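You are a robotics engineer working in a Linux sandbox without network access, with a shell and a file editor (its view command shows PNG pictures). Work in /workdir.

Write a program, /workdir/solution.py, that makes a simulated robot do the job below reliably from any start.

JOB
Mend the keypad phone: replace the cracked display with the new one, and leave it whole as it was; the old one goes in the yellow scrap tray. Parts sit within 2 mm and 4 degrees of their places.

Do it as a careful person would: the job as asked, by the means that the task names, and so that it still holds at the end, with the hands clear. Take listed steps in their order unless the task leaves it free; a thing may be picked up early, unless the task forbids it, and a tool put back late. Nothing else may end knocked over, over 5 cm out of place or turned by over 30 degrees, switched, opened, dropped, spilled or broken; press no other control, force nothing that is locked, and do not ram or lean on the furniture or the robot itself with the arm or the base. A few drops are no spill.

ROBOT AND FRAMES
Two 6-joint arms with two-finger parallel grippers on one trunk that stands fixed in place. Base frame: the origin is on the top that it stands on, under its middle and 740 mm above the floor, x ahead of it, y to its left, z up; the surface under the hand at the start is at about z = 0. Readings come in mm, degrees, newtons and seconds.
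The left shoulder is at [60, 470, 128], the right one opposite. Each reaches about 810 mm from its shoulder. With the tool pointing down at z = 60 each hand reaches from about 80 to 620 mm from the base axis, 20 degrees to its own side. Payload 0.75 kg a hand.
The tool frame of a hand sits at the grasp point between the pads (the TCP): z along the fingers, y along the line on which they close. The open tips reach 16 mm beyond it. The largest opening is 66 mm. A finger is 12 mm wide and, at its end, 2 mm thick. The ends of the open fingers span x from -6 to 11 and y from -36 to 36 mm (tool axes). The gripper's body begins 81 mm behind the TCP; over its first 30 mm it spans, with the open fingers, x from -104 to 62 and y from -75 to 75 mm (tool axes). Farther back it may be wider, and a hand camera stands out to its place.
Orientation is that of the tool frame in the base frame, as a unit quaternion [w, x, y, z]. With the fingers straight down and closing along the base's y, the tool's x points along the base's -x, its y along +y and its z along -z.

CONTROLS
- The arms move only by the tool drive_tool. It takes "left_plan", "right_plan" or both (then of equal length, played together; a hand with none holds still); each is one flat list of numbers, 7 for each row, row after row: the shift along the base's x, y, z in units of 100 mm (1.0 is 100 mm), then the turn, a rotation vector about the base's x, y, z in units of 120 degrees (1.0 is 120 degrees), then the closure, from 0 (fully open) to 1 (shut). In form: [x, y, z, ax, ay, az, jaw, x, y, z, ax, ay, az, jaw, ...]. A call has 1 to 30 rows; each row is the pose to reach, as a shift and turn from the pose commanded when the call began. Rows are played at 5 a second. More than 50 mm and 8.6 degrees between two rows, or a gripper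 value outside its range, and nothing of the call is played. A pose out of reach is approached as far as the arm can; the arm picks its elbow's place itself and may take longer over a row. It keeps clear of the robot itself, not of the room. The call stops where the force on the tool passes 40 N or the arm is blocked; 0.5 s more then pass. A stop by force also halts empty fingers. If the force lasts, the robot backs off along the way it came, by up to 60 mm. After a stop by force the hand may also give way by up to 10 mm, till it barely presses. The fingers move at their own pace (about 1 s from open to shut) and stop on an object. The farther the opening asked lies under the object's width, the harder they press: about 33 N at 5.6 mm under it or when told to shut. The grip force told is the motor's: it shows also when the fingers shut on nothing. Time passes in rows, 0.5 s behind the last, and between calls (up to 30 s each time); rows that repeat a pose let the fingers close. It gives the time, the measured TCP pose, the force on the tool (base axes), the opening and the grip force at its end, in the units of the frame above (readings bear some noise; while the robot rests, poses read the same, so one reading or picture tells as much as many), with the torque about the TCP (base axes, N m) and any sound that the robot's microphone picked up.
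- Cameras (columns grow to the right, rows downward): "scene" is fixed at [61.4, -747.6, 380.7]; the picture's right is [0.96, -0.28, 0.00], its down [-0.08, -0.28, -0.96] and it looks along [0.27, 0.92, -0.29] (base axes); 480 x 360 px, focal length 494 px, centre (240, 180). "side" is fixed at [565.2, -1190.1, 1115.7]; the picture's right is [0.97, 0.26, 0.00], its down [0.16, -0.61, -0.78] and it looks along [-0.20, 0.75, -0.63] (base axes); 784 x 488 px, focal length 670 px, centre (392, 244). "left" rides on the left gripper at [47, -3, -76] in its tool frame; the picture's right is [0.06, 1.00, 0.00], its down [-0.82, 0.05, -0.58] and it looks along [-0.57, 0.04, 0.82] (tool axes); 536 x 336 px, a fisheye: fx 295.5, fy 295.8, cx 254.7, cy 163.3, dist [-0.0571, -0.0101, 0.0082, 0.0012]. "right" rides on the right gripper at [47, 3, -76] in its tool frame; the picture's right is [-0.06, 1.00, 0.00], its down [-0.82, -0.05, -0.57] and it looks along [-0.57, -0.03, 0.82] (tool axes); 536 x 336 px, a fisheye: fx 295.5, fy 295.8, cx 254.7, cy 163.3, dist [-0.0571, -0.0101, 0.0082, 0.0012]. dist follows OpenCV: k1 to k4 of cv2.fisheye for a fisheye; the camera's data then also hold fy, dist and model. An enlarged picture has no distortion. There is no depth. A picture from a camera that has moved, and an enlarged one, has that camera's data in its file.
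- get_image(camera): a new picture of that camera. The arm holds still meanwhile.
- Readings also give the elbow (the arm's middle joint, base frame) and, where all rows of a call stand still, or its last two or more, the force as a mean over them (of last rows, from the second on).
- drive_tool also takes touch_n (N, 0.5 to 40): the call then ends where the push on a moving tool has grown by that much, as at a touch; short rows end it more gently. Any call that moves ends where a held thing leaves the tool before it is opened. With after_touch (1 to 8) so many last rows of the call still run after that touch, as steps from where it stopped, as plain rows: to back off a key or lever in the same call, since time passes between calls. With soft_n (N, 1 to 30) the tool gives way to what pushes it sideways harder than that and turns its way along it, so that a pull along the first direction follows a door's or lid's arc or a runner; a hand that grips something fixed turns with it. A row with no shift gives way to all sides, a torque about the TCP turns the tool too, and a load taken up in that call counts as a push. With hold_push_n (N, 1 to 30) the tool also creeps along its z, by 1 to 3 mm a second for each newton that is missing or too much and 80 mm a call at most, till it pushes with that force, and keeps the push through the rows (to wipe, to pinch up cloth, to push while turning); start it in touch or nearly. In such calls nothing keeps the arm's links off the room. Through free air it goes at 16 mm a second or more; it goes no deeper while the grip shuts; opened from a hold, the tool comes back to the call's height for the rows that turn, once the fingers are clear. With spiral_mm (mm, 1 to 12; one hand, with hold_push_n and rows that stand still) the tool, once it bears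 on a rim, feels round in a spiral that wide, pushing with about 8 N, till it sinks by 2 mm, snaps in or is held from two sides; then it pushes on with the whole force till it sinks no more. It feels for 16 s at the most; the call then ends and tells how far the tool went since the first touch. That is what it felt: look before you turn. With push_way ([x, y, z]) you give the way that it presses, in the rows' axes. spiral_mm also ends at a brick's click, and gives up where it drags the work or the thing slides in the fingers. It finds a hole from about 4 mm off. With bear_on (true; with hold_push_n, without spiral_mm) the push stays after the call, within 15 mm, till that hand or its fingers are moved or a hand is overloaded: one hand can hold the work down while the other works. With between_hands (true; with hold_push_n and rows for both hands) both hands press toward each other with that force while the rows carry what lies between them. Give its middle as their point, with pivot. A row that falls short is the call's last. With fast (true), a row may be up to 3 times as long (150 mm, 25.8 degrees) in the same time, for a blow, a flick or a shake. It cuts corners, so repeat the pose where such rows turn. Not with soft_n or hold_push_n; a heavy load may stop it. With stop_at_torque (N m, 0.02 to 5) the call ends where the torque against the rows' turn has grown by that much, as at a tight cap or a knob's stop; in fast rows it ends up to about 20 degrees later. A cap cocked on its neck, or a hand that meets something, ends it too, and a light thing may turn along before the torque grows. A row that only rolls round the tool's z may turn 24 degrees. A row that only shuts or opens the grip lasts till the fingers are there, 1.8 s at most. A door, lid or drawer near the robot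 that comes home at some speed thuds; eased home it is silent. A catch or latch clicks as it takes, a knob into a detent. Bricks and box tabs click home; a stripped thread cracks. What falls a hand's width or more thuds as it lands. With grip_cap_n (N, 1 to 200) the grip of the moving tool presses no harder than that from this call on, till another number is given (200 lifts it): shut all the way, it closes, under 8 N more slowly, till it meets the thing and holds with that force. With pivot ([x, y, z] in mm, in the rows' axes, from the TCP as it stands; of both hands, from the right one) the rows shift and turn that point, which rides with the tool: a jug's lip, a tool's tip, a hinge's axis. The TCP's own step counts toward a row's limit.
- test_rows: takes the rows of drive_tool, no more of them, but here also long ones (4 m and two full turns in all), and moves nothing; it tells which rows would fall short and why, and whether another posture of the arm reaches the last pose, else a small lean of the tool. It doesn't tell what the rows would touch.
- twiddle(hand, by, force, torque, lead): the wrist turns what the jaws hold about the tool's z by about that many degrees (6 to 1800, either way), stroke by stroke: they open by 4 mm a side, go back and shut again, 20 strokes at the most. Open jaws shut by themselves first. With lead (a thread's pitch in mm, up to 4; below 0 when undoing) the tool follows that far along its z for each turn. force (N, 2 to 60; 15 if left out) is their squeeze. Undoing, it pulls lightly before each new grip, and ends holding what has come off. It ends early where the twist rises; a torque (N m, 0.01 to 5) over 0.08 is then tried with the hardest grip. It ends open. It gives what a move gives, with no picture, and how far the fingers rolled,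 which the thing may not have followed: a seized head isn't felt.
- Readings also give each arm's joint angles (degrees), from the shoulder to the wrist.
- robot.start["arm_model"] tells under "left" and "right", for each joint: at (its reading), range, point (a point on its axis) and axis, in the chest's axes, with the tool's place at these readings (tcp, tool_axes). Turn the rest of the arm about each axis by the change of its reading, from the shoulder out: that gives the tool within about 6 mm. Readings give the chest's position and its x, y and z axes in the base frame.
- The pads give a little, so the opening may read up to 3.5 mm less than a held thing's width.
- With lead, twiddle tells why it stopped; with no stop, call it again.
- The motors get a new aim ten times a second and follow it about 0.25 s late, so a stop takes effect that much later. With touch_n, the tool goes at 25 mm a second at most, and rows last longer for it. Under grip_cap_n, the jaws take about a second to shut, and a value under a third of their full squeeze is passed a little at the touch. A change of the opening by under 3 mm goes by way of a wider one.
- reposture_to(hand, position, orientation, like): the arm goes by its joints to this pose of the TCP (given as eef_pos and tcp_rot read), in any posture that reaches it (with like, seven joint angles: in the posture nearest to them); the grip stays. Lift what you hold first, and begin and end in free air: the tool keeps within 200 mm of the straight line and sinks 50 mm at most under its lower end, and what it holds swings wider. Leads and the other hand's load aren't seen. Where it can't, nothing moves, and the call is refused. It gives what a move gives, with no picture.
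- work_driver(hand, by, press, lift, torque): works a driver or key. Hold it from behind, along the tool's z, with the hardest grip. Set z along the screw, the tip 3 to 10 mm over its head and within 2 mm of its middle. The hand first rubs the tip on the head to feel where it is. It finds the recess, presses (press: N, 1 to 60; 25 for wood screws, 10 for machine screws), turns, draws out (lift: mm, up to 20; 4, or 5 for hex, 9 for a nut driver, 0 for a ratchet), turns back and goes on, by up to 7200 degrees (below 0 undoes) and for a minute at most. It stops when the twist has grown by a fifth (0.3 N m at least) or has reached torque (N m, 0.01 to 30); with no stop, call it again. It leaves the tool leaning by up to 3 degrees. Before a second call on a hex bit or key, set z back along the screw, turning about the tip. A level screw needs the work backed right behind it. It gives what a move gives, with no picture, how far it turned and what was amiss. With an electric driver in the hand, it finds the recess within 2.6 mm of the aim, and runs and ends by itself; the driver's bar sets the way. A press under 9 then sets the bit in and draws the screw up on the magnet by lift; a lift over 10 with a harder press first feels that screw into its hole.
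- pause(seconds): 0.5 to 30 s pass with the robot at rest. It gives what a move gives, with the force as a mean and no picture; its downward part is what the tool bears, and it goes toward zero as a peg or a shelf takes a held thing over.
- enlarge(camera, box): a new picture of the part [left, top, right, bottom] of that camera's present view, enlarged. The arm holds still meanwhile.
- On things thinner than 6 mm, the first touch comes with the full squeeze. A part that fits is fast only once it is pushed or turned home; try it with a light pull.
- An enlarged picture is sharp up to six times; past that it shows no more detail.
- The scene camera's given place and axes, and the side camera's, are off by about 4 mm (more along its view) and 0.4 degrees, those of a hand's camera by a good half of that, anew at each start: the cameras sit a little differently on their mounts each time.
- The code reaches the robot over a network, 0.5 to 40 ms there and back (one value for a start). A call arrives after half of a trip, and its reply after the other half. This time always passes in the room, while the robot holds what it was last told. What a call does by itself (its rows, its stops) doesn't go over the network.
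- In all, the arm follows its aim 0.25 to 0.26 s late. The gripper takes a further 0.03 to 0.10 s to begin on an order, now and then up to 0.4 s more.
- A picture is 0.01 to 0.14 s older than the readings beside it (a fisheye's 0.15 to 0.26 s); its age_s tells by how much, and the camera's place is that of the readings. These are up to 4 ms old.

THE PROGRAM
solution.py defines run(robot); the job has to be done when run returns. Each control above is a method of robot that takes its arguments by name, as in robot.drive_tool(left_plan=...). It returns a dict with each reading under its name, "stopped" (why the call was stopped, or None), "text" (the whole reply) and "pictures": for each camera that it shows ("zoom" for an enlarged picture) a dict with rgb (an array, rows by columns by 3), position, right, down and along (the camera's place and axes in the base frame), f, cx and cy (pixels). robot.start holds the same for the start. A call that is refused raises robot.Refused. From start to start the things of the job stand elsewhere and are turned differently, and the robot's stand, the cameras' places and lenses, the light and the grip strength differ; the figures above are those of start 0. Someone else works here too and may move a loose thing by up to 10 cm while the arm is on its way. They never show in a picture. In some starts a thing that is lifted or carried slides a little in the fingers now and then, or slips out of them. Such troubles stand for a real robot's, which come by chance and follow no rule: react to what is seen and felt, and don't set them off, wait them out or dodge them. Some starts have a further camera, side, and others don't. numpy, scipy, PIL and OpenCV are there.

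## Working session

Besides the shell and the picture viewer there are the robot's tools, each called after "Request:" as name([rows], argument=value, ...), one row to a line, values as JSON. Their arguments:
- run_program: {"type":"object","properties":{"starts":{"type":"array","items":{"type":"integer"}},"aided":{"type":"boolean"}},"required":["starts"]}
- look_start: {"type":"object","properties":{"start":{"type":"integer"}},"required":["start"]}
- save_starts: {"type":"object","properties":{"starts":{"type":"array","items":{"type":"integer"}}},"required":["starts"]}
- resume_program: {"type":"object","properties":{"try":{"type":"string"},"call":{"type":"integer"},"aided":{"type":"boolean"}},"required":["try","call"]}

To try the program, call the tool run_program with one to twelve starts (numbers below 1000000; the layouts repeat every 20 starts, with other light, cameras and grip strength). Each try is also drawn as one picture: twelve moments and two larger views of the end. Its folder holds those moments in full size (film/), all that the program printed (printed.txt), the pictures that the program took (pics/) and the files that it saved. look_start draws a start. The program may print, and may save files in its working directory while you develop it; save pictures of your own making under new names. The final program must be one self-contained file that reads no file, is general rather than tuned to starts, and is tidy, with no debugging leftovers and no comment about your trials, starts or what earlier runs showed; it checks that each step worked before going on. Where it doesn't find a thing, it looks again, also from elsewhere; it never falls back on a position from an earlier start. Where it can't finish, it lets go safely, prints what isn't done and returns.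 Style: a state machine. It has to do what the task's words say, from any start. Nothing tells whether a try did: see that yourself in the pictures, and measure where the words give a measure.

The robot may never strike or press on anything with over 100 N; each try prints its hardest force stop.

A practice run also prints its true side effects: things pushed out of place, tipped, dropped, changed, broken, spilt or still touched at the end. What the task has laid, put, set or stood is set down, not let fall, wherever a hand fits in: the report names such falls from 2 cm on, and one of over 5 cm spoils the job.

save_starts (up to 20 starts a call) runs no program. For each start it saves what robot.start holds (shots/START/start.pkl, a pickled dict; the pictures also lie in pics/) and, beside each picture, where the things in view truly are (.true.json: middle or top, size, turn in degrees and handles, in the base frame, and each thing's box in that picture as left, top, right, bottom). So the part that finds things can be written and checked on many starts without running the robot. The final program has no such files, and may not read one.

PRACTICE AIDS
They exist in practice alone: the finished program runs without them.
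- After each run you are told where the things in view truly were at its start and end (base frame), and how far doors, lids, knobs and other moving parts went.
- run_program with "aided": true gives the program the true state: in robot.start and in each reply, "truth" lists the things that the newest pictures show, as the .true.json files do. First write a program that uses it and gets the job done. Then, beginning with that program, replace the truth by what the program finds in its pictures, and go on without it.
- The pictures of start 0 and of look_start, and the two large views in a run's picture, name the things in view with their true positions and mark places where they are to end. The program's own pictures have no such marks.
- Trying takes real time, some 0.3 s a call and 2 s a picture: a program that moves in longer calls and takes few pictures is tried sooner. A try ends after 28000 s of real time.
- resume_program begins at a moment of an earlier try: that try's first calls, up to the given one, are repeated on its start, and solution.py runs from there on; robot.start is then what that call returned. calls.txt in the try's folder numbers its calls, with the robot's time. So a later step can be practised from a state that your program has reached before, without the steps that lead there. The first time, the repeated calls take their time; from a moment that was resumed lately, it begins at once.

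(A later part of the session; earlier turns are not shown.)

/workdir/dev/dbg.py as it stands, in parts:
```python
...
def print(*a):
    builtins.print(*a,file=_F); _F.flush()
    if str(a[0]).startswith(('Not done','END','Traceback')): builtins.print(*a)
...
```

View /workdir/runs/035_start122/film.png

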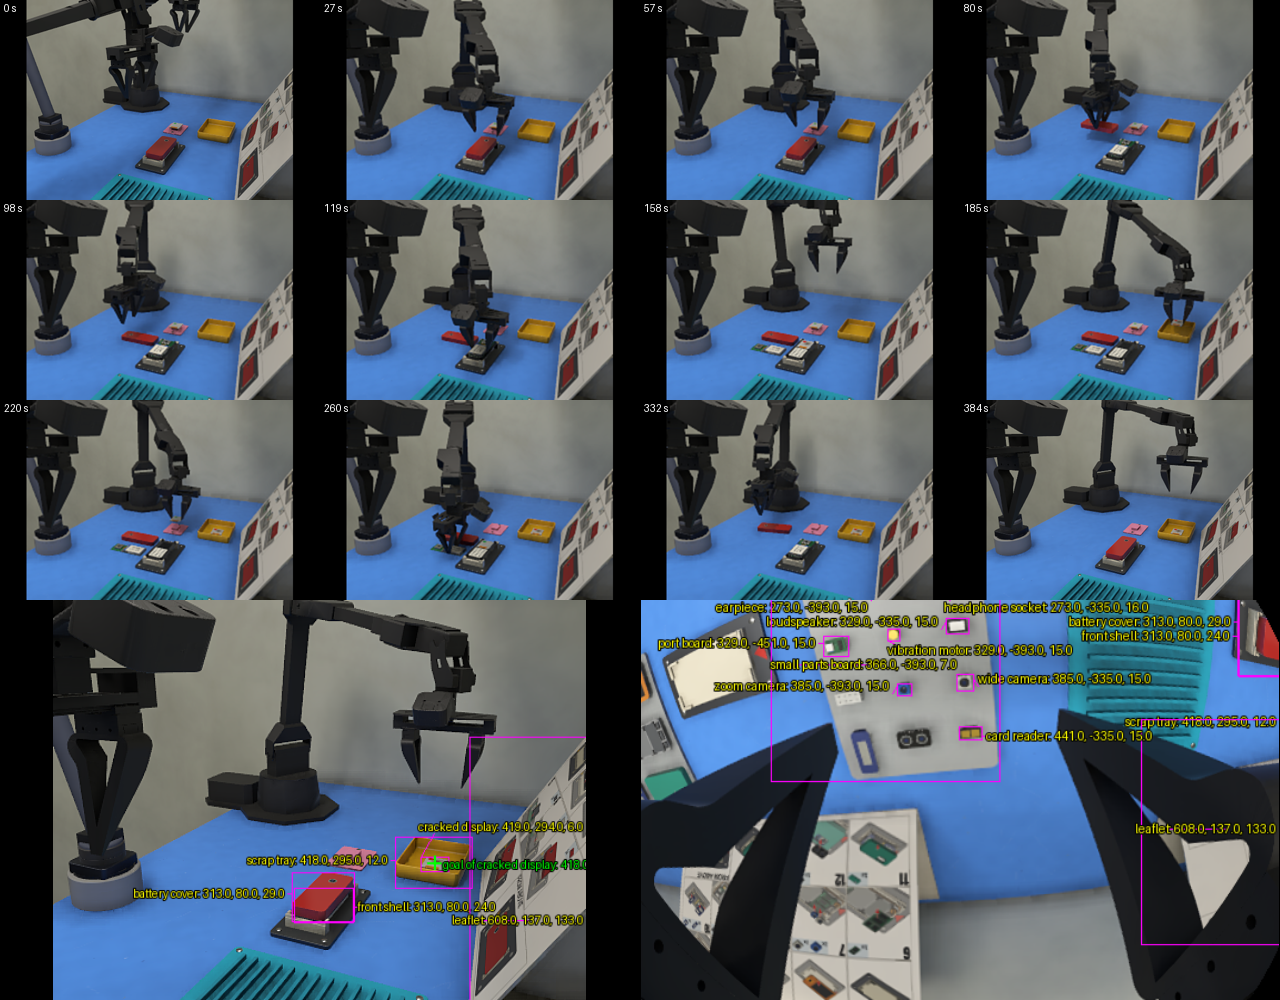

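```bash
cd /workdir && ls runs/035_start122 runs/035_start122/film && ls runs/035_start122/pics | grep png | tail -40 && tail -130 runs/035_start122/calls.txt | cut -c1-170
```

```text
runs/035_start122:
calls.txt
film
film.png
pics
printed.txt
solution.py

runs/035_start122/film:
00_0s.png
01_27s.png
02_57s.png
03_80s.png
04_98s.png
05_119s.png
06_158s.png
07_185s.png
08_220s.png
09_260s.png
10_332s.png
11_384s.png
060_zoom.png
064_zoom.png
066_zoom.png
071_zoom.png
077_zoom.png
081_zoom.png
093_zoom.png
099_zoom.png
101_zoom.png
104_zoom.png
107_zoom.png
114_zoom.png
118_zoom.png
129_zoom.png
132_zoom.png
136_zoom.png
141_zoom.png
146_zoom.png
148_zoom.png
150_zoom.png
158_zoom.png
162_zoom.png
166_zoom.png
173_zoom.png
177_zoom.png
180_zoom.png
182_zoom.png
189_zoom.png
193_zoom.png
197_zoom.png
202_zoom.png
206_zoom.png
209_zoom.png
213_zoom.png
218_zoom.png
224_zoom.png
226_zoom.png
234_zoom.png
238_zoom.png
240_zoom.png
77 151.3 s drive_tool
78 157.7 s drive_tool
79 157.7 s enlarge
80 162.8 s drive_tool
81 162.8 s enlarge
82 166.7 s drive_tool
83 166.7 s enlarge
84 168.3 s drive_tool
85 170.6 s drive_tool
86 170.7 s enlarge
87 173.1 s drive_tool
88 174.8 s drive_tool
89 176.2 s drive_tool
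90 177.5 s drive_tool
91 179.8 s drive_tool
92 179.8 s enlarge
93 181.3 s drive_tool
94 185.4 s drive_tool
95 185.5 s enlarge
96 187.7 s drive_tool
97 189.8 s drive_tool
98 191.5 s drive_tool
99 192.9 s drive_tool
100 194.2 s drive_tool
101 196.7 s drive_tool
102 198.1 s drive_tool
103 200.4 s drive_tool
104 202.2 s drive_tool
105 202.2 s enlarge
106 203.4 s drive_tool
107 206.3 s drive_tool
108 206.3 s enlarge
109 208.1 s drive_tool
110 210.5 s drive_tool
111 210.5 s enlarge
112 212.8 s drive_tool
113 214.2 s drive_tool
114 215.7 s drive_tool
115 218.1 s drive_tool
116 218.1 s enlarge
117 219.8 s drive_tool
118 223.6 s drive_tool
119 225.4 s drive_tool
120 225.4 s enlarge
121 227.8 s drive_tool
122 227.8 s enlarge
123 229.7 s drive_tool
124 229.7 s enlarge
125 231.1 s drive_tool
126 232.5 s drive_tool
127 235.0 s drive_tool
128 236.6 s drive_tool
129 238.3 s drive_tool
130 240.1 s drive_tool
131 240.1 s enlarge
132 241.3 s drive_tool
133 245.9 s drive_tool
134 245.9 s enlarge
135 247.6 s drive_tool
136 250.2 s drive_tool
137 252.6 s drive_tool
138 252.6 s enlarge
139 255.1 s drive_tool
140 256.9 s drive_tool
141 258.2 s drive_tool
142 259.7 s drive_tool
143 262.1 s drive_tool
144 262.1 s enlarge
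145 264.5 s drive_tool
146 270.9 s drive_tool
147 272.6 s drive_tool
148 272.7 s enlarge
149 274.1 s drive_tool
150 274.1 s enlarge
151 276.4 s drive_tool
152 276.4 s enlarge
153 277.9 s drive_tool
154 279.3 s drive_tool
155 281.8 s drive_tool
156 283.2 s drive_tool
157 284.7 s drive_tool
158 287.1 s drive_tool
159 287.1 s enlarge
160 288.4 s drive_tool
161 293.0 s drive_tool
162 293.0 s enlarge
163 294.4 s drive_tool
164 296.8 s drive_tool
165 299.2 s drive_tool
166 299.2 s enlarge
167 306.2 s drive_tool
168 307.6 s drive_tool
169 309.7 s drive_tool
170 309.7 s enlarge
171 315.2 s drive_tool
172 318.0 s drive_tool
173 319.5 s drive_tool
174 319.6 s enlarge
175 332.2 s drive_tool
176 332.2 s enlarge
177 333.6 s drive_tool
178 336.0 s drive_tool
179 338.3 s drive_tool
180 338.3 s enlarge
181 340.8 s drive_tool
182 342.1 s drive_tool
183 343.6 s drive_tool
184 346.4 s drive_tool
185 346.4 s enlarge
186 348.6 s drive_tool
187 355.2 s drive_tool
188 356.8 s drive_tool
189 358.5 s drive_tool
190 358.5 s enlarge
191 360.8 s drive_tool
192 360.8 s enlarge
193 362.6 s drive_tool
194 364.0 s drive_tool
195 365.3 s drive_tool
196 367.9 s drive_tool
197 369.0 s drive_tool
198 370.5 s drive_tool
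199 372.7 s drive_tool
200 372.7 s enlarge
201 373.9 s drive_tool
202 377.7 s drive_tool
203 377.7 s enlarge
204 380.1 s drive_tool
205 380.1 s enlarge
206 383.9 s drive_tool
```

View /workdir/runs/035_start290/film.png

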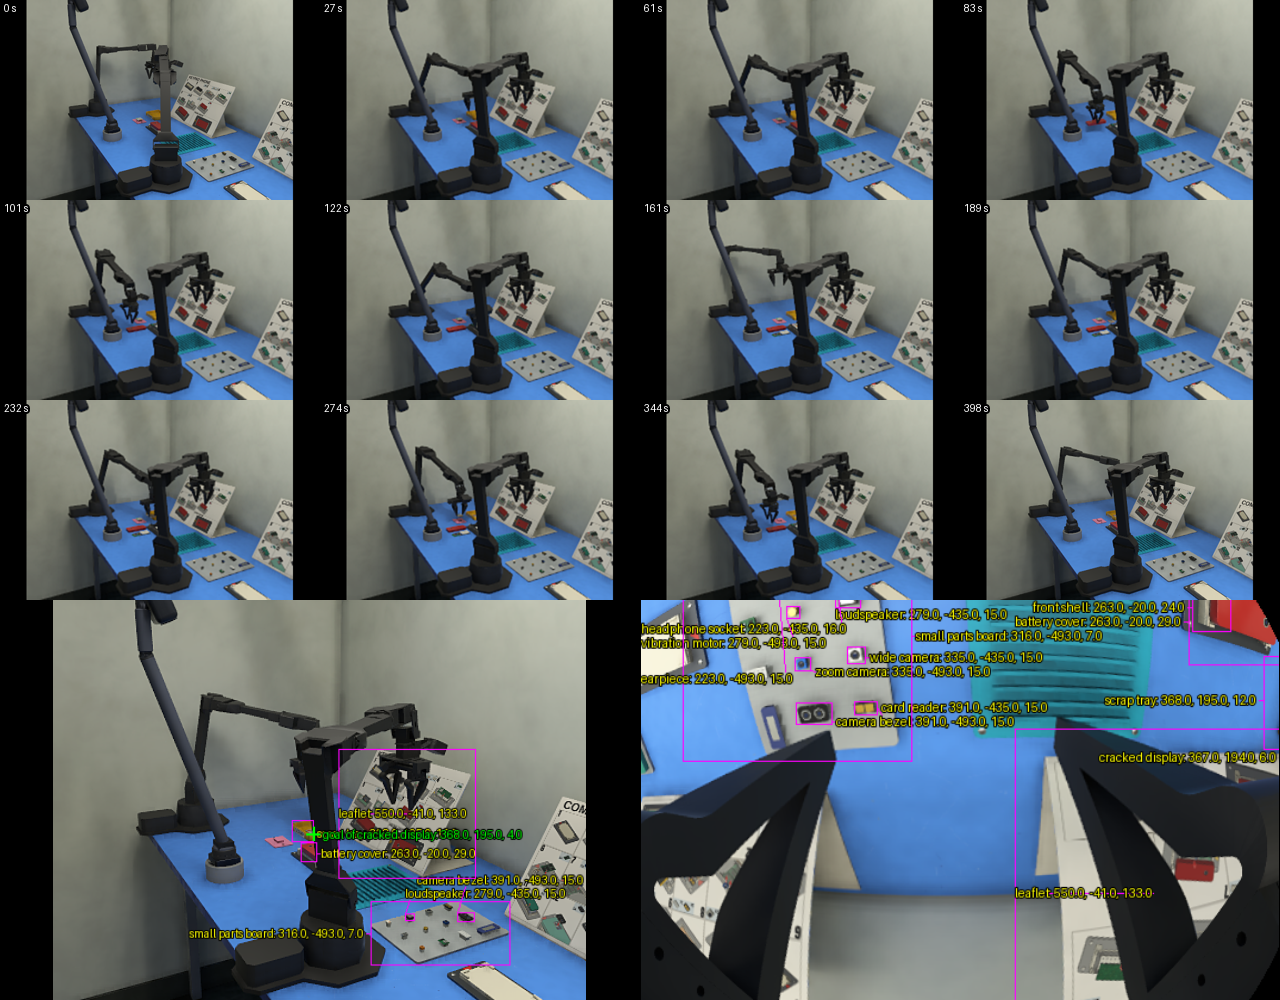

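```bash
cd /workdir && ls runs/035_start122/pics | grep png | tr '\n' ' '; echo; ls runs/035_start290/pics | grep png | tr '\n' ' '; cat > dev/sheet.py <<'EOF'
import sys, glob, os
from PIL import Image, ImageDraw
run, lo, hi, out = sys.argv[1], int(sys.argv[2]), int(sys.argv[3]), sys.argv[4]
fs = [f for f in sorted(glob.glob(f'runs/{run}/pics/*.png')) if lo <= int(os.path.basename(f)[:3]) <= hi]
W, H = 400, 260
cols = 4
rows = (len(fs) + cols - 1) // cols
sheet = Image.new('RGB', (cols * W, rows * H))
for i, f in enumerate(fs):
    im = Image.open(f).convert('RGB')
    im.thumbnail((W, H))
    ImageDraw.Draw(im).text((4, 4), os.path.basename(f), fill=(255, 255, 0))
    sheet.paste(im, ((i % cols) * W, (i // cols) * H))
sheet.save(out)
print(len(fs))
EOF
python dev/sheet.py 035_start122 158 240 v/s122.png
```

```text
000_left.png 000_right.png 000_scene.png 000_side.png 005_zoom.png 008_zoom.png 011_zoom.png 014_zoom.png 016_zoom.png 022_zoom.png 025_zoom.png 028_zoom.png 031_zoom.png 036_zoom.png 042_zoom.png 047_zoom.png 060_zoom.png 064_zoom.png 066_zoom.png 071_zoom.png 077_zoom.png 081_zoom.png 093_zoom.png 099_zoom.png 101_zoom.png 104_zoom.png 107_zoom.png 114_zoom.png 118_zoom.png 129_zoom.png 132_zoom.png 136_zoom.png 141_zoom.png 146_zoom.png 148_zoom.png 150_zoom.png 158_zoom.png 162_zoom.png 166_zoom.png 173_zoom.png 177_zoom.png 180_zoom.png 182_zoom.png 189_zoom.png 193_zoom.png 197_zoom.png 202_zoom.png 206_zoom.png 209_zoom.png 213_zoom.png 218_zoom.png 224_zoom.png 226_zoom.png 234_zoom.png 238_zoom.png 240_zoom.png 
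000_left.png 000_right.png 000_scene.png 000_side.png 005_zoom.png 008_zoom.png 011_zoom.png 014_zoom.png 016_zoom.png 019_zoom.png 024_zoom.png 027_zoom.png 030_zoom.png 033_zoom.png 038_zoom.png 044_zoom.png 049_zoom.png 062_zoom.png 066_zoom.png 068_zoom.png 073_zoom.png 079_zoom.png 083_zoom.png 095_zoom.png 101_zoom.png 103_zoom.png 106_zoom.png 109_zoom.png 116_zoom.png 124_zoom.png 127_zoom.png 130_zoom.png 132_zoom.png 137_zoom.png 143_zoom.png 147_zoom.png 158_zoom.png 161_zoom.png 165_zoom.png 169_zoom.png 174_zoom.png 179_zoom.png 181_zoom.png 189_zoom.png 192_zoom.png 196_zoom.png 203_zoom.png 208_zoom.png 210_zoom.png 218_zoom.png 222_zoom.png 226_zoom.png 231_zoom.png 237_zoom.png 239_zoom.png 241_zoom.png 243_zoom.png 245_zoom.png 247_zoom.png 254_zoom.png 257_zoom.png 259_zoom.png 20
```

View /workdir/v/s122.png

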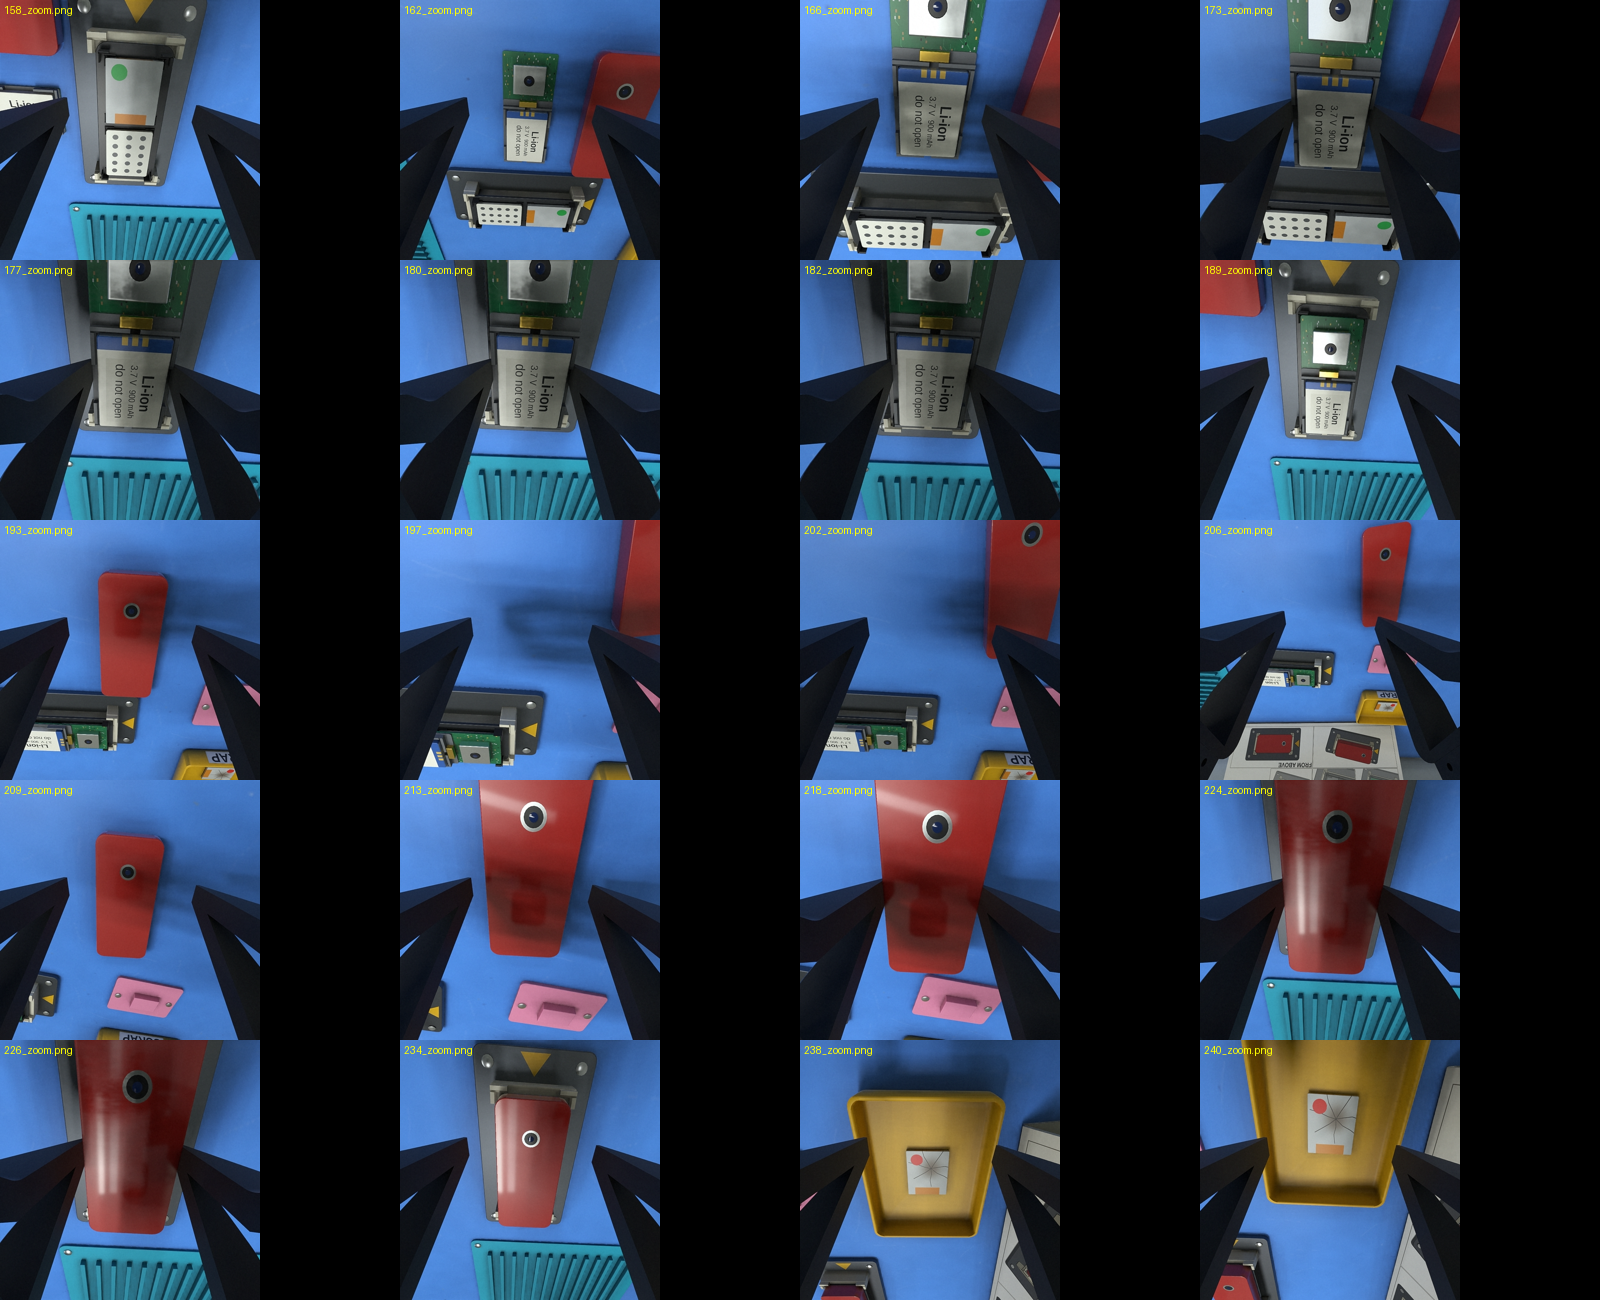

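```bash
cd /workdir && python dev/sheet.py 035_start290 83 170 v/s290.png
```

```text
18
```

View /workdir/v/s290.png

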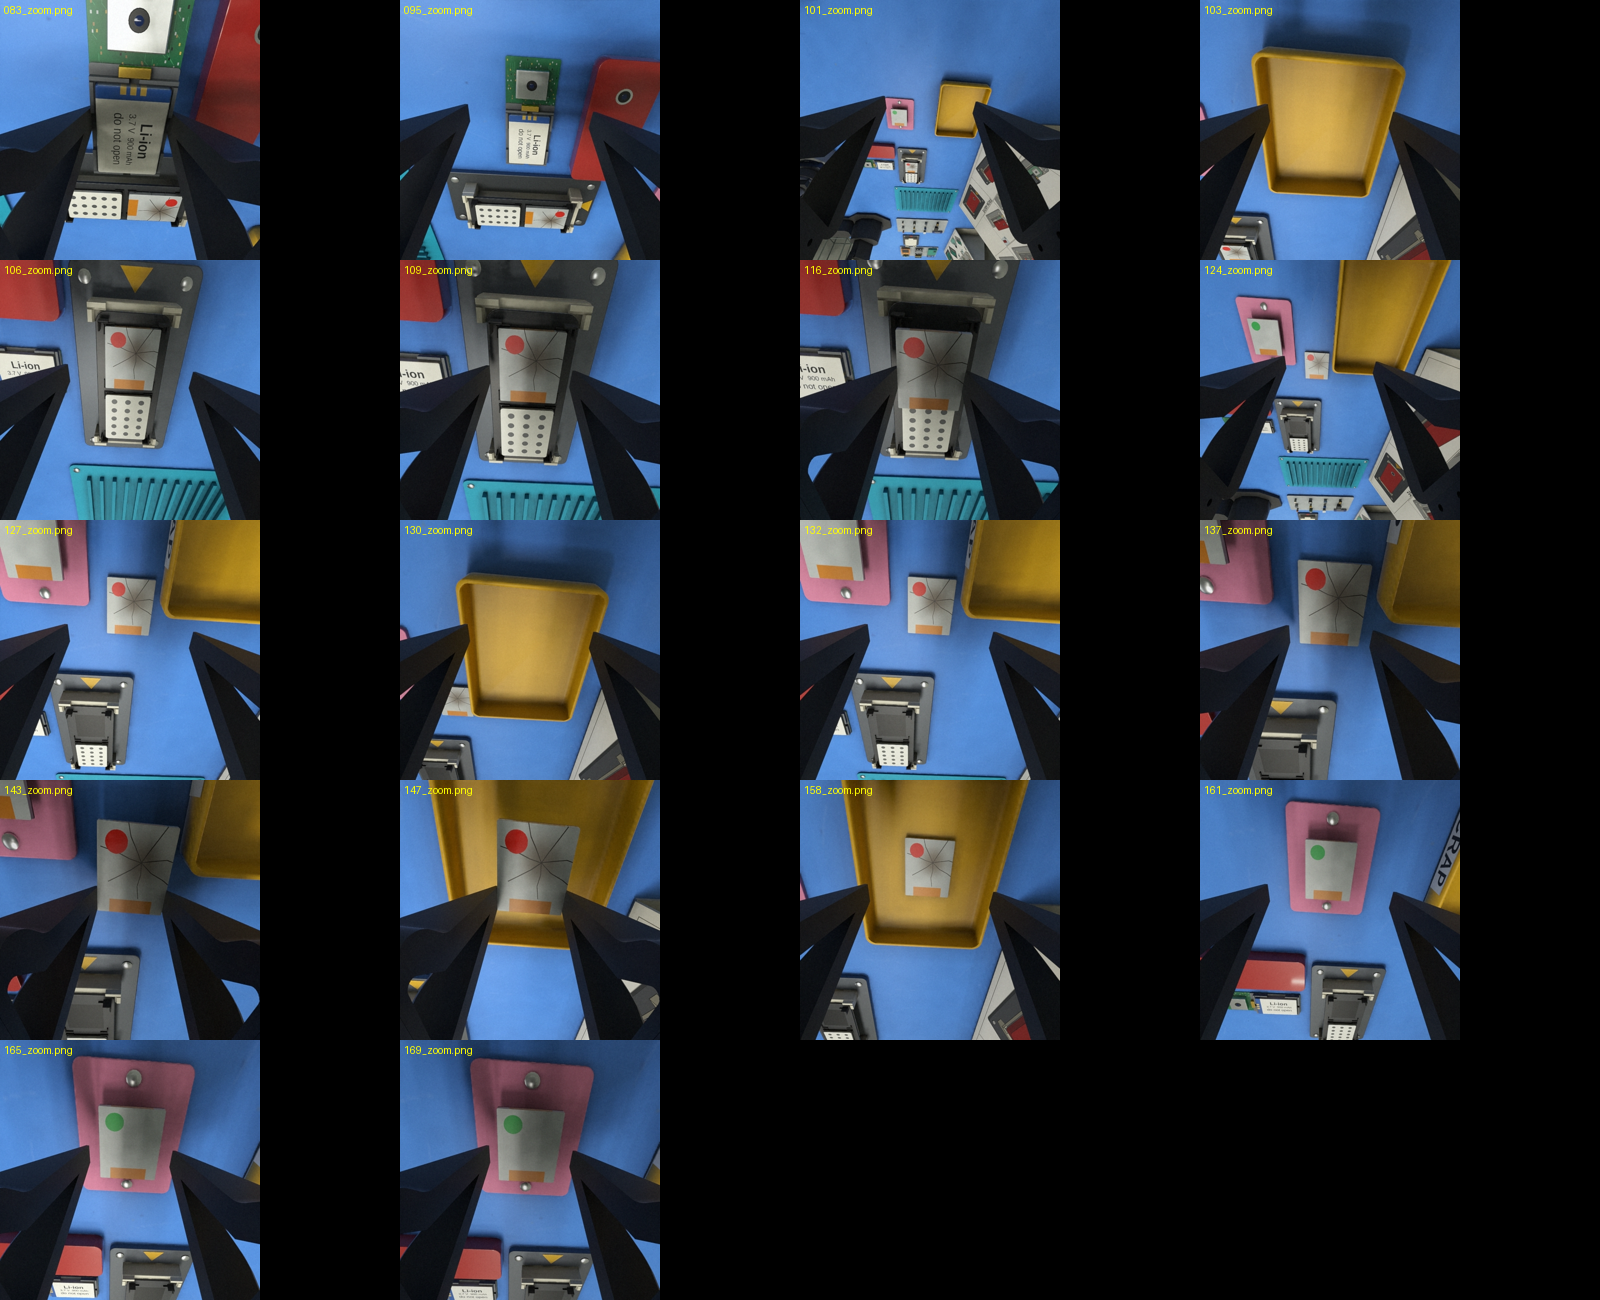

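```bash
cd /workdir && sed -n 1,420p solution.py
```

```text
import re

import cv2
import numpy as np
from scipy.ndimage import gaussian_filter1d
from scipy.spatial.transform import Rotation


# ---------------------------------------------------------------------------
# Poses: 4 x 4 matrices, millimetres and degrees
# ---------------------------------------------------------------------------

def turn(vector):
    return Rotation.from_rotvec(np.array(vector, float), degrees=True).as_matrix()


def pose(place=(0, 0, 0), axes=None):
    matrix = np.eye(4)
    matrix[:3, 3] = place
    if axes is not None:
        matrix[:3, :3] = axes
    return matrix


def flat(x=0.0, y=0.0, z=0.0, yaw=0.0):
    return pose((x, y, z), turn((0, 0, yaw)))


def inverse(matrix):
    return pose(-matrix[:3, :3].T @ matrix[:3, 3], matrix[:3, :3].T)


def apply(matrix, points):
    return np.asarray(points, float) @ matrix[:3, :3].T + matrix[:3, 3]


def nudge(matrix, step):
    """The pose moved by a shift and a turn in its own axes."""
    return matrix @ pose(step[:3], turn(step[3:]))


def offset(start, end):
    """The shift and turn, in the axes of start, that lead to end."""
    change = inverse(start) @ end
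    return np.r_[change[:3, 3], Rotation.from_matrix(change[:3, :3]).as_rotvec(degrees=True)]


def gap(start, end):
    """The shift and turn, in the outer axes, that lead from start to end."""
    spin = Rotation.from_matrix(end[:3, :3] @ start[:3, :3].T).as_rotvec(degrees=True)
    return np.r_[end[:3, 3] - start[:3, 3], spin]


def moved(matrix, step):
    """The pose moved by a shift and a turn in the outer axes."""
    return pose(matrix[:3, 3] + step[:3], turn(step[3:]) @ matrix[:3, :3])


def raised(matrix, height):
    return pose((0, 0, height)) @ matrix


def yaw_of(matrix):
    return np.degrees(np.arctan2(matrix[1, 0] - matrix[0, 1], matrix[0, 0] + matrix[1, 1]))


def tilt_of(matrix):
    return np.degrees(np.arccos(np.clip(matrix[2, 2], -1, 1)))


def wrap(angle, period=360.0):
    return (angle + period / 2) % period - period / 2


def size(vector):
    return float(np.linalg.norm(vector))


# ---------------------------------------------------------------------------
# Pictures, and the fitting of edge models to them
# ---------------------------------------------------------------------------

class Picture:
    """A picture with its lens, and the pixels that something nearer covers."""

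    def __init__(self, data):
        self.rgb = np.asarray(data["rgb"], np.float32)
        self.focal = np.array([data["f"], data.get("fy", data["f"])], float)
        self.centre = np.array([data["cx"], data["cy"]], float) - 0.5
        self.bend = np.array(data["dist"], float) if data.get("model") == "fisheye" else None
        axes = np.array([data["right"], data["down"], data["along"]], float).T
        self.camera = pose(data["position"], Rotation.from_matrix(axes).as_matrix())
        self.covered = np.zeros(self.rgb.shape[:2], np.uint8)
        self.gradients = {}

    def project(self, points):
        """The pixels of points given in the camera's frame."""
        if self.bend is None:
            return points[..., :2] / np.maximum(points[..., 2:], 1.0) * self.focal + self.centre
        radius = np.maximum(np.linalg.norm(points[..., :2], axis=-1, keepdims=True), 1e-9)
        angle = np.minimum(np.arctan2(radius, points[..., 2:]), 1.4)
        angle = angle * np.polyval(np.r_[self.bend[::-1], 1.0], angle ** 2)
        return points[..., :2] / radius * angle * self.focal + self.centre

    def shows(self, pixels):
        rows, columns = self.covered.shape
        u, v = pixels[..., 0], pixels[..., 1]
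        inside = (u > 3) & (u < columns - 4) & (v > 3) & (v < rows - 4)
        free = self.covered[np.clip(v, 0, rows - 1).astype(int), np.clip(u, 0, columns - 1).astype(int)] == 0
        return inside & free

    def cover(self, bodies, grow):
        """Marks convex bodies, each a set of points in the camera's frame, as covering."""
        for body in bodies:
            hull = cv2.convexHull(np.clip(self.project(body), -2e4, 2e4).astype(np.int32))
            cv2.fillConvexPoly(self.covered, hull, 1)
        self.covered = cv2.dilate(self.covered, np.ones((2 * grow + 1,) * 2, np.uint8))

    def gradient(self, blur):
        if blur not in self.gradients:
            self.gradients[blur] = gradient(self.rgb, blur)
        return self.gradients[blur]

    def sample(self, pixels):
        pixels = pixels.astype(np.float32)
        return cv2.remap(self.rgb, pixels[..., 0], pixels[..., 1], cv2.INTER_LINEAR,
                         borderMode=cv2.BORDER_REPLICATE)

    def has_tint(self, pixels, tint):
        """Which pixels are of a tint: a hue, how far they may be from it, and their least saturation."""
        hue, saturation, _ = cv2.cvtColor(self.sample(pixels[None]) / 255, cv2.COLOR_RGB2HSV)[0].T
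        return (np.abs(wrap(hue - tint[0])) < tint[1]) & (saturation > tint[2])


def gradient(image, blur):
    smooth = cv2.GaussianBlur(image, (0, 0), blur)
    return [cv2.Sobel(smooth, cv2.CV_32F, *order, scale=blur / 8) for order in ((1, 0), (0, 1))]


class Edges:
    """Points on a thing's edges, with the colour step expected from outside to inside (zero: any).

    A point of a standing wall has a foot; seen from outside, the wall's outline is at that foot.
    """

    FIELDS = ("points", "along", "outward", "foot", "bevel", "step")

    def __init__(self, points, along, outward, step, foot=None, bevel=0.0):
        self.points = np.array(points, float)
        count = len(self.points)
        self.along = np.broadcast_to(np.array(along, float), (count, 3))
        self.outward = np.broadcast_to(np.array(outward, float), (count, 3))
        self.foot = np.broadcast_to(self.points[:, 2] if foot is None else foot, count)
        self.bevel = np.broadcast_to(bevel, count)
        self.step = np.broadcast_to(np.array(step, float), (count, 3))

    def __add__(self, other):
        return Edges(**{key: np.concatenate([getattr(self, key), getattr(other, key)])
                        for key in self.FIELDS})

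    def where(self, keep):
        return Edges(**{key: getattr(self, key)[keep] for key in self.FIELDS})

    def thinned(self, count):
        return self.where(slice(None, None, max(1, len(self.points) // count)))

    def placed(self, matrix):
        axes = matrix[:3, :3].T
        return Edges(apply(matrix, self.points), self.along @ axes, self.outward @ axes,
                     self.step, self.foot + matrix[2, 3], self.bevel)

    def seen_from(self, eye):
        points = self.points - self.outward * self.bevel[:, None]
        facing = ((eye - self.points) * self.outward).sum(1) > 0
        points[:, 2] = np.where(facing, self.foot + self.bevel, points[:, 2] - self.bevel)
        return points


def line(start, end, outward, step, spacing=1.5, **wall):
    start, end = np.array(start, float), np.array(end, float)
    count = max(2, int(size(end - start) / spacing) + 1)
    return Edges(np.linspace(start, end, count), (end - start) / size(end - start), outward, step, **wall)


def arc(centre, radius, step, angles=(0, 360), spacing=1.5, **wall):
    count = max(2, int(np.radians(angles[1] - angles[0]) * radius / spacing))
    angle = np.radians(angles[0] + (np.arange(count) + 0.5) / count * (angles[1] - angles[0]))
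    outward = np.c_[np.cos(angle), np.sin(angle), 0 * angle]
    return Edges(centre + radius * outward, np.cross((0, 0, 1), outward), outward, step, **wall)


def rectangle(xs, ys, z, step, corner=0.0, spacing=1.5, **wall):
    (x0, x1), (y0, y1), trim = xs, ys, max(corner, 0.8)
    edges = (line((x0, y0 + trim, z), (x0, y1 - trim, z), (-1, 0, 0), step, spacing, **wall)
             + line((x1, y0 + trim, z), (x1, y1 - trim, z), (1, 0, 0), step, spacing, **wall)
             + line((x0 + trim, y0, z), (x1 - trim, y0, z), (0, -1, 0), step, spacing, **wall)
             + line((x0 + trim, y1, z), (x1 - trim, y1, z), (0, 1, 0), step, spacing, **wall))
    if corner > 2:
        centres = [(x1 - corner, y1 - corner), (x0 + corner, y1 - corner),
                   (x0 + corner, y0 + corner), (x1 - corner, y0 + corner)]
        for k, centre in enumerate(centres):
            edges += arc((*centre, z), corner, step, (90 * k, 90 * k + 90), spacing, **wall)
    return edges


def behind(eye, points, low, high):
    """Which points the box hides from the eye; all in the box's frame."""
    way = points - eye
    way[np.abs(way) < 1e-9] = 1e-9
    near, far = (low - eye) / way, (high - eye) / way
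    enter, leave = np.minimum(near, far).max(1), np.maximum(near, far).min(1)
    return (enter < leave) & (enter < 1) & (leave > 0)


def trace(picture, edges, seen):
    """Where the edges of a thing at the pose seen (in the camera's frame) fall in the picture."""
    points = edges.seen_from(inverse(seen)[:3, 3])
    local = apply(seen, points)
    pixels = picture.project(local)
    along = picture.project(apply(seen, points + 0.1 * edges.along)) - pixels
    normals = np.c_[along[:, 1], -along[:, 0]] / np.maximum(np.linalg.norm(along, axis=1), 1e-9)[:, None]
    outward = picture.project(apply(seen, points + 0.1 * edges.outward)) - pixels
    normals *= np.where((outward * normals).sum(1) < 0, -1, 1)[:, None]
    pixels = pixels + normals * (edges.bevel * picture.focal[0] / np.maximum(local[:, 2], 1.0))[:, None]
    return points, pixels, normals


def find_steps(picture, pixels, normals, steps, reach):
    """For each pixel: how far along its normal the colour step lies, and how steep it is."""
    run = np.arange(-reach - 1, reach + 1.01, 0.5)
    middle = pixels[:, None] + run[None, :, None] * normals[:, None]
    aside = normals[:, None, ::-1] * (-1.5, 1.5)
    colours = sum(picture.sample(middle + k * aside) for k in (-1, 0, 1)) / 3
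    change = -2 * gaussian_filter1d(colours, 2, axis=1, order=1, mode="nearest")
    slope = np.where(steps.any(1)[:, None], (change * steps[:, None]).sum(2), np.linalg.norm(change, axis=2))
    peaks = (slope[:, 1:-1] >= slope[:, :-2]) & (slope[:, 1:-1] > slope[:, 2:])
    worth = np.sqrt(np.maximum(slope[:, 1:-1], 0)) * peaks * np.exp(-0.7 * (run[1:-1] / reach) ** 2)
    row, best = np.arange(len(pixels)), worth.argmax(1) + 1
    before, peak, after = slope[row, best - 1], slope[row, best], slope[row, best + 1]
    fraction = np.clip(0.5 * (before - after) / np.minimum(before - 2 * peak + after, -1e-6), -1, 1)
    return run[best] + 0.5 * fraction, peak * peaks[row, best - 1]


class Fit:
    """A thing's pose in the camera's frame, with the points of its edges that were in view and found."""

    def __init__(self, seen, visible, hits):
        self.seen, self.visible, self.hits = seen, visible, hits
        self.found = int(hits.sum())
        self.share = self.found / max(int(visible.sum()), 1)
        self.marks = 0


def fit(picture, edges, seen, prior, sigma, reaches=(8, 5, 3, 2)):
    """Refines the pose seen; sigma is the trust in the prior pose, along and about the thing's axes."""
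    faint, noise = 1.5, 0.7
    trust = np.diag(1.0 / np.array(sigma, float) ** 2)
    for reach in reaches:
        points, pixels, normals = trace(picture, edges, seen)
        visible = picture.shows(pixels)
        distance, steepness = find_steps(picture, pixels, normals, edges.step, reach)
        usable = visible & (steepness > faint)
        slopes = np.array([((picture.project(apply(nudge(seen, 0.01 * unit), points))
                             - picture.project(apply(seen, points))) * normals).sum(1) * 100
                           for unit in np.eye(6)]).T
        drift, change = offset(prior, seen), np.zeros(6)
        for width in (reach, reach / 2, reach / 3, reach / 4, reach / 4):
            rest = distance - slopes @ change
            weight = usable * np.minimum(steepness / (4 * faint), 1) / (1 + (rest / width) ** 2) ** 2 / noise ** 2
            knowledge = slopes.T @ (weight[:, None] * slopes) + trust
            change = np.linalg.solve(knowledge, slopes.T @ (weight * distance) - trust @ drift)
        seen = nudge(seen, change)
    return Fit(seen, visible, usable & (np.abs(distance - slopes @ change) < 0.8))


def agreement(across, down, normals, steps):
    """From -1 to 1: how well colour gradients agree with edges of these outward normals and steps."""
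    inward = -(across * normals[..., :1] + down * normals[..., 1:2])
    signed = (inward * steps).sum(-1) / (np.hypot((across * steps).sum(-1), (down * steps).sum(-1)) + 4.0)
    loose = np.linalg.norm(inward, axis=-1) / (np.sqrt((across ** 2 + down ** 2).sum(-1)) + 4.0)
    return np.where(steps.any(-1), signed * np.abs(signed), 1.2 * loose ** 4 - 0.2)


def scan(picture, edges, starts, blur):
    """How well the edges match the picture at each of the poses, which lie near one another."""
    across, down = picture.gradient(blur)
    points, _, normals = trace(picture, edges, starts[len(starts) // 2])
    pixels = picture.project(points @ starts[:, :3, :3].transpose(0, 2, 1) + starts[:, None, :3, 3])
    u = np.clip(pixels[..., 0] + 0.5, 0, across.shape[1] - 1).astype(int)
    v = np.clip(pixels[..., 1] + 0.5, 0, across.shape[0] - 1).astype(int)
    return (agreement(across[v, u], down[v, u], normals, edges.step) * picture.shows(pixels)).sum(1)


def grid(seen, **spans):
    """The poses on a grid round seen; spans give (half width, step) along x, y, z or about rx, ry, rz."""
    runs = [np.arange(-round(spans[key][0] / spans[key][1]), round(spans[key][0] / spans[key][1]) + 1)
            * spans[key][1] if key in spans else [0.0] for key in ("x", "y", "z", "rx", "ry", "rz")]
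    steps = np.stack(np.meshgrid(*runs, indexing="ij"), -1).reshape(-1, 6)
    changes = np.tile(np.eye(4), (len(steps), 1, 1))
    changes[:, :3, :3], changes[:, :3, 3] = turn(steps[:, 3:]), steps[:, :3]
    return seen @ changes


def search(picture, edges, seen, sigma, blur=2.5, **spans):
    """Scans a grid of poses round seen and refines the best of them."""
    starts = grid(seen, **spans)
    best = starts[scan(picture, edges.thinned(110), starts, blur).argmax()]
    return fit(picture, edges, best, best, sigma, (2 * blur, 1.5 * blur, 3, 2))


def plan_view(picture, seen, radius, cell):
    """The plane z = 0 of the frame seen, as from straight above (rows along y), and where it is in view."""
    run = np.arange(-radius, radius + cell / 2, cell)
    points = np.stack([*np.meshgrid(run, run), np.zeros((len(run),) * 2)], -1)
    local = apply(seen, points)
    pixels = picture.project(local)
    return points, picture.sample(pixels), picture.shows(pixels) & (local[..., 2] > 20)


def hunt(picture, edges, seen, radius, count):
    """The likeliest poses, with their scores, of a thing that lies at any yaw on the plane of the frame seen."""
    cell, edges = 1.5, edges.thinned(70)
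    top, margin = np.median(edges.points[:, 2]), int(np.abs(edges.points).max() * 1.5 / cell) + 8
    points, view, shown = plan_view(picture, seen @ flat(z=top), radius + margin * cell, cell)
    across, down = gradient(view, 1.0)
    eye, span, responses = inverse(seen)[:3, 3], len(view) - 2 * margin, {}
    best, best_yaw = np.full((span, span), -np.inf, np.float32), np.zeros((span, span))
    for yaw in range(0, 360, 4):
        turned = edges.placed(flat(yaw=yaw))
        spots = turned.seen_from(eye)
        spots = eye + (spots - eye) * ((eye[2] - top) / (eye[2] - spots[:, 2:]))
        cells = np.clip(np.round(spots[:, :2] / cell), -margin, margin).astype(int) + margin
        sectors = np.round(np.degrees(np.arctan2(turned.outward[:, 1], turned.outward[:, 0])) / 20) % 18
        score = np.zeros((span, span), np.float32)
        for (u, v), sector, step in zip(cells, sectors, turned.step):
            key = (sector, *step)
            if key not in responses:
                response = agreement(across, down, turn((0, 0, 20 * sector))[:2, 0], step) * shown
                responses[key] = cv2.dilate(response.astype(np.float32), np.ones((3, 3), np.uint8))
            score += responses[key][v:v + span, u:u + span]
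        best_yaw[score > best] = yaw
        best = np.maximum(best, score)
    guesses = []
    for _ in range(count):
        v, u = np.unravel_index(best.argmax(), best.shape)
        guesses.append((best[v, u], seen @ flat(*points[v + margin, u + margin, :2], 0, best_yaw[v, u])))
        cv2.circle(best, (int(u), int(v)), 5, -1e9, -1)
    return guesses


# ---------------------------------------------------------------------------
# The things of the job. Each frame lies in the middle of the thing's underside,
# with y toward the phone's camera end.
# ---------------------------------------------------------------------------

ANY, LIGHT, DARK = (0, 0, 0), (1, 0, 0), (0, 0, -1)
RED, GREEN, WARM, COOL, GOLD = (1, -1, 0), (0, 1, -1), (1, 0, -1), (-1, 0, 1), (1, 0, -0.3)
GOLD_TINT, GREEN_TINT, BLUE_TINT = (51, 21, 0.25), (125, 55, 0.12), (222, 28, 0.2)


class Shape:
    """A thing's edges and the boxes that it fills, its base first.

    Its mark (a colour step) and its patches (tints at points) tell the thing from its like. A part also has a
    seat on the jig, with guides of height rim, and a grip: the ys for the fingertips, best first, and their
    lowest and highest z. room is the gap between it and an open finger. Parts that are carried as one have
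    pieces: upper, lower.
    """

    def __init__(self, name, edges, boxes, mark=None, seat=None, rim=0.0, grip=None, patches=(), pieces=()):
        self.name, self.edges, self.boxes, self.mark = name, edges, np.array(boxes, float), mark
        self.seat, self.rim, self.grip, self.patches, self.pieces = seat, rim, grip, patches, pieces
        self.low, self.high = self.boxes[:, 0].min(0), self.boxes[:, 1].max(0)
        self.width, self.top = self.high[0] - self.low[0], self.boxes[self.boxes[:, 0, 1] < 10, 1, 2].max()
        self.room = 7.0 if self.high[1] > 40 else 4.5
        self.layers = [edges]

    def corners(self, matrix):
        return apply(matrix, [(x, y, z) for x in (self.low[0], self.high[0])
                              for y in (self.low[1], self.high[1]) for z in (self.low[2], self.high[2])])

    def bottom(self, matrix):
        return self.corners(matrix)[:, 2].min()

    def hides(self, eye, points, margin):
        return np.any([behind(eye, points, low - margin, high + margin) for low, high in self.boxes], 0)

    def fills(self, points):
        return np.any([np.all((points > low) & (points < high), -1) for low, high in self.boxes], 0)

    def spans(self, points, margin=0.0):
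        """Which points lie over or under the thing."""
        return np.all((points[..., :2] > self.low[:2] - margin) & (points[..., :2] < self.high[:2] + margin), -1)


def fourfold(xs, ys, zs):
    """A box and its mirror images across the x and y axes."""
    return [np.sort([(x * xs[0], y * ys[0], zs[0]), (x * xs[1], y * ys[1], zs[1])], axis=0)
            for x in (1, -1) for y in (1, -1)]


def box(half_width, ys, zs):
    return (-half_width, ys[0], zs[0]), (half_width, ys[1], zs[1])


def make_jig():
    plate = rectangle((-42, 42), (-81.8, 81.8), 6.3, DARK, 7, 2.5, foot=0.3, bevel=1.0)
    arrow = np.array([(10.2, 78.9, 6.3), (-10.2, 78.9, 6.3), (0, 64.7, 6.3)])
    edges = plate.where(plate.outward[:, 1] < 0.5)
    for start, end in zip(arrow, np.roll(arrow, -1, 0)):
        way = (end - start) / size(end - start)
        edges += line(start + 1.5 * way, end - 1.5 * way, np.cross(way, (0, 0, 1)), WARM)
    for x in (1, -1):
        for y in (1, -1):
            edges += (line((28.35 * x, 50 * y, 24), (28.35 * x, 59.5 * y, 24), (x, 0, 0), LIGHT, 1.3)
                      + line((18 * x, 60.3 * y, 24), (27.5 * x, 60.3 * y, 24), (0, y, 0), LIGHT, 1.3)
                      + line((26.3 * x, 49.05 * y, 24), (27.7 * x, 49.05 * y, 24), (0, -y, 0), LIGHT, 0.6))
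    return Shape("jig", edges, [box(24, (-56, 56), (20, 22)), box(28.4, (49, 60.3), (6, 20)),
                                box(28.4, (-60.3, -49), (6, 20))], WARM)
```

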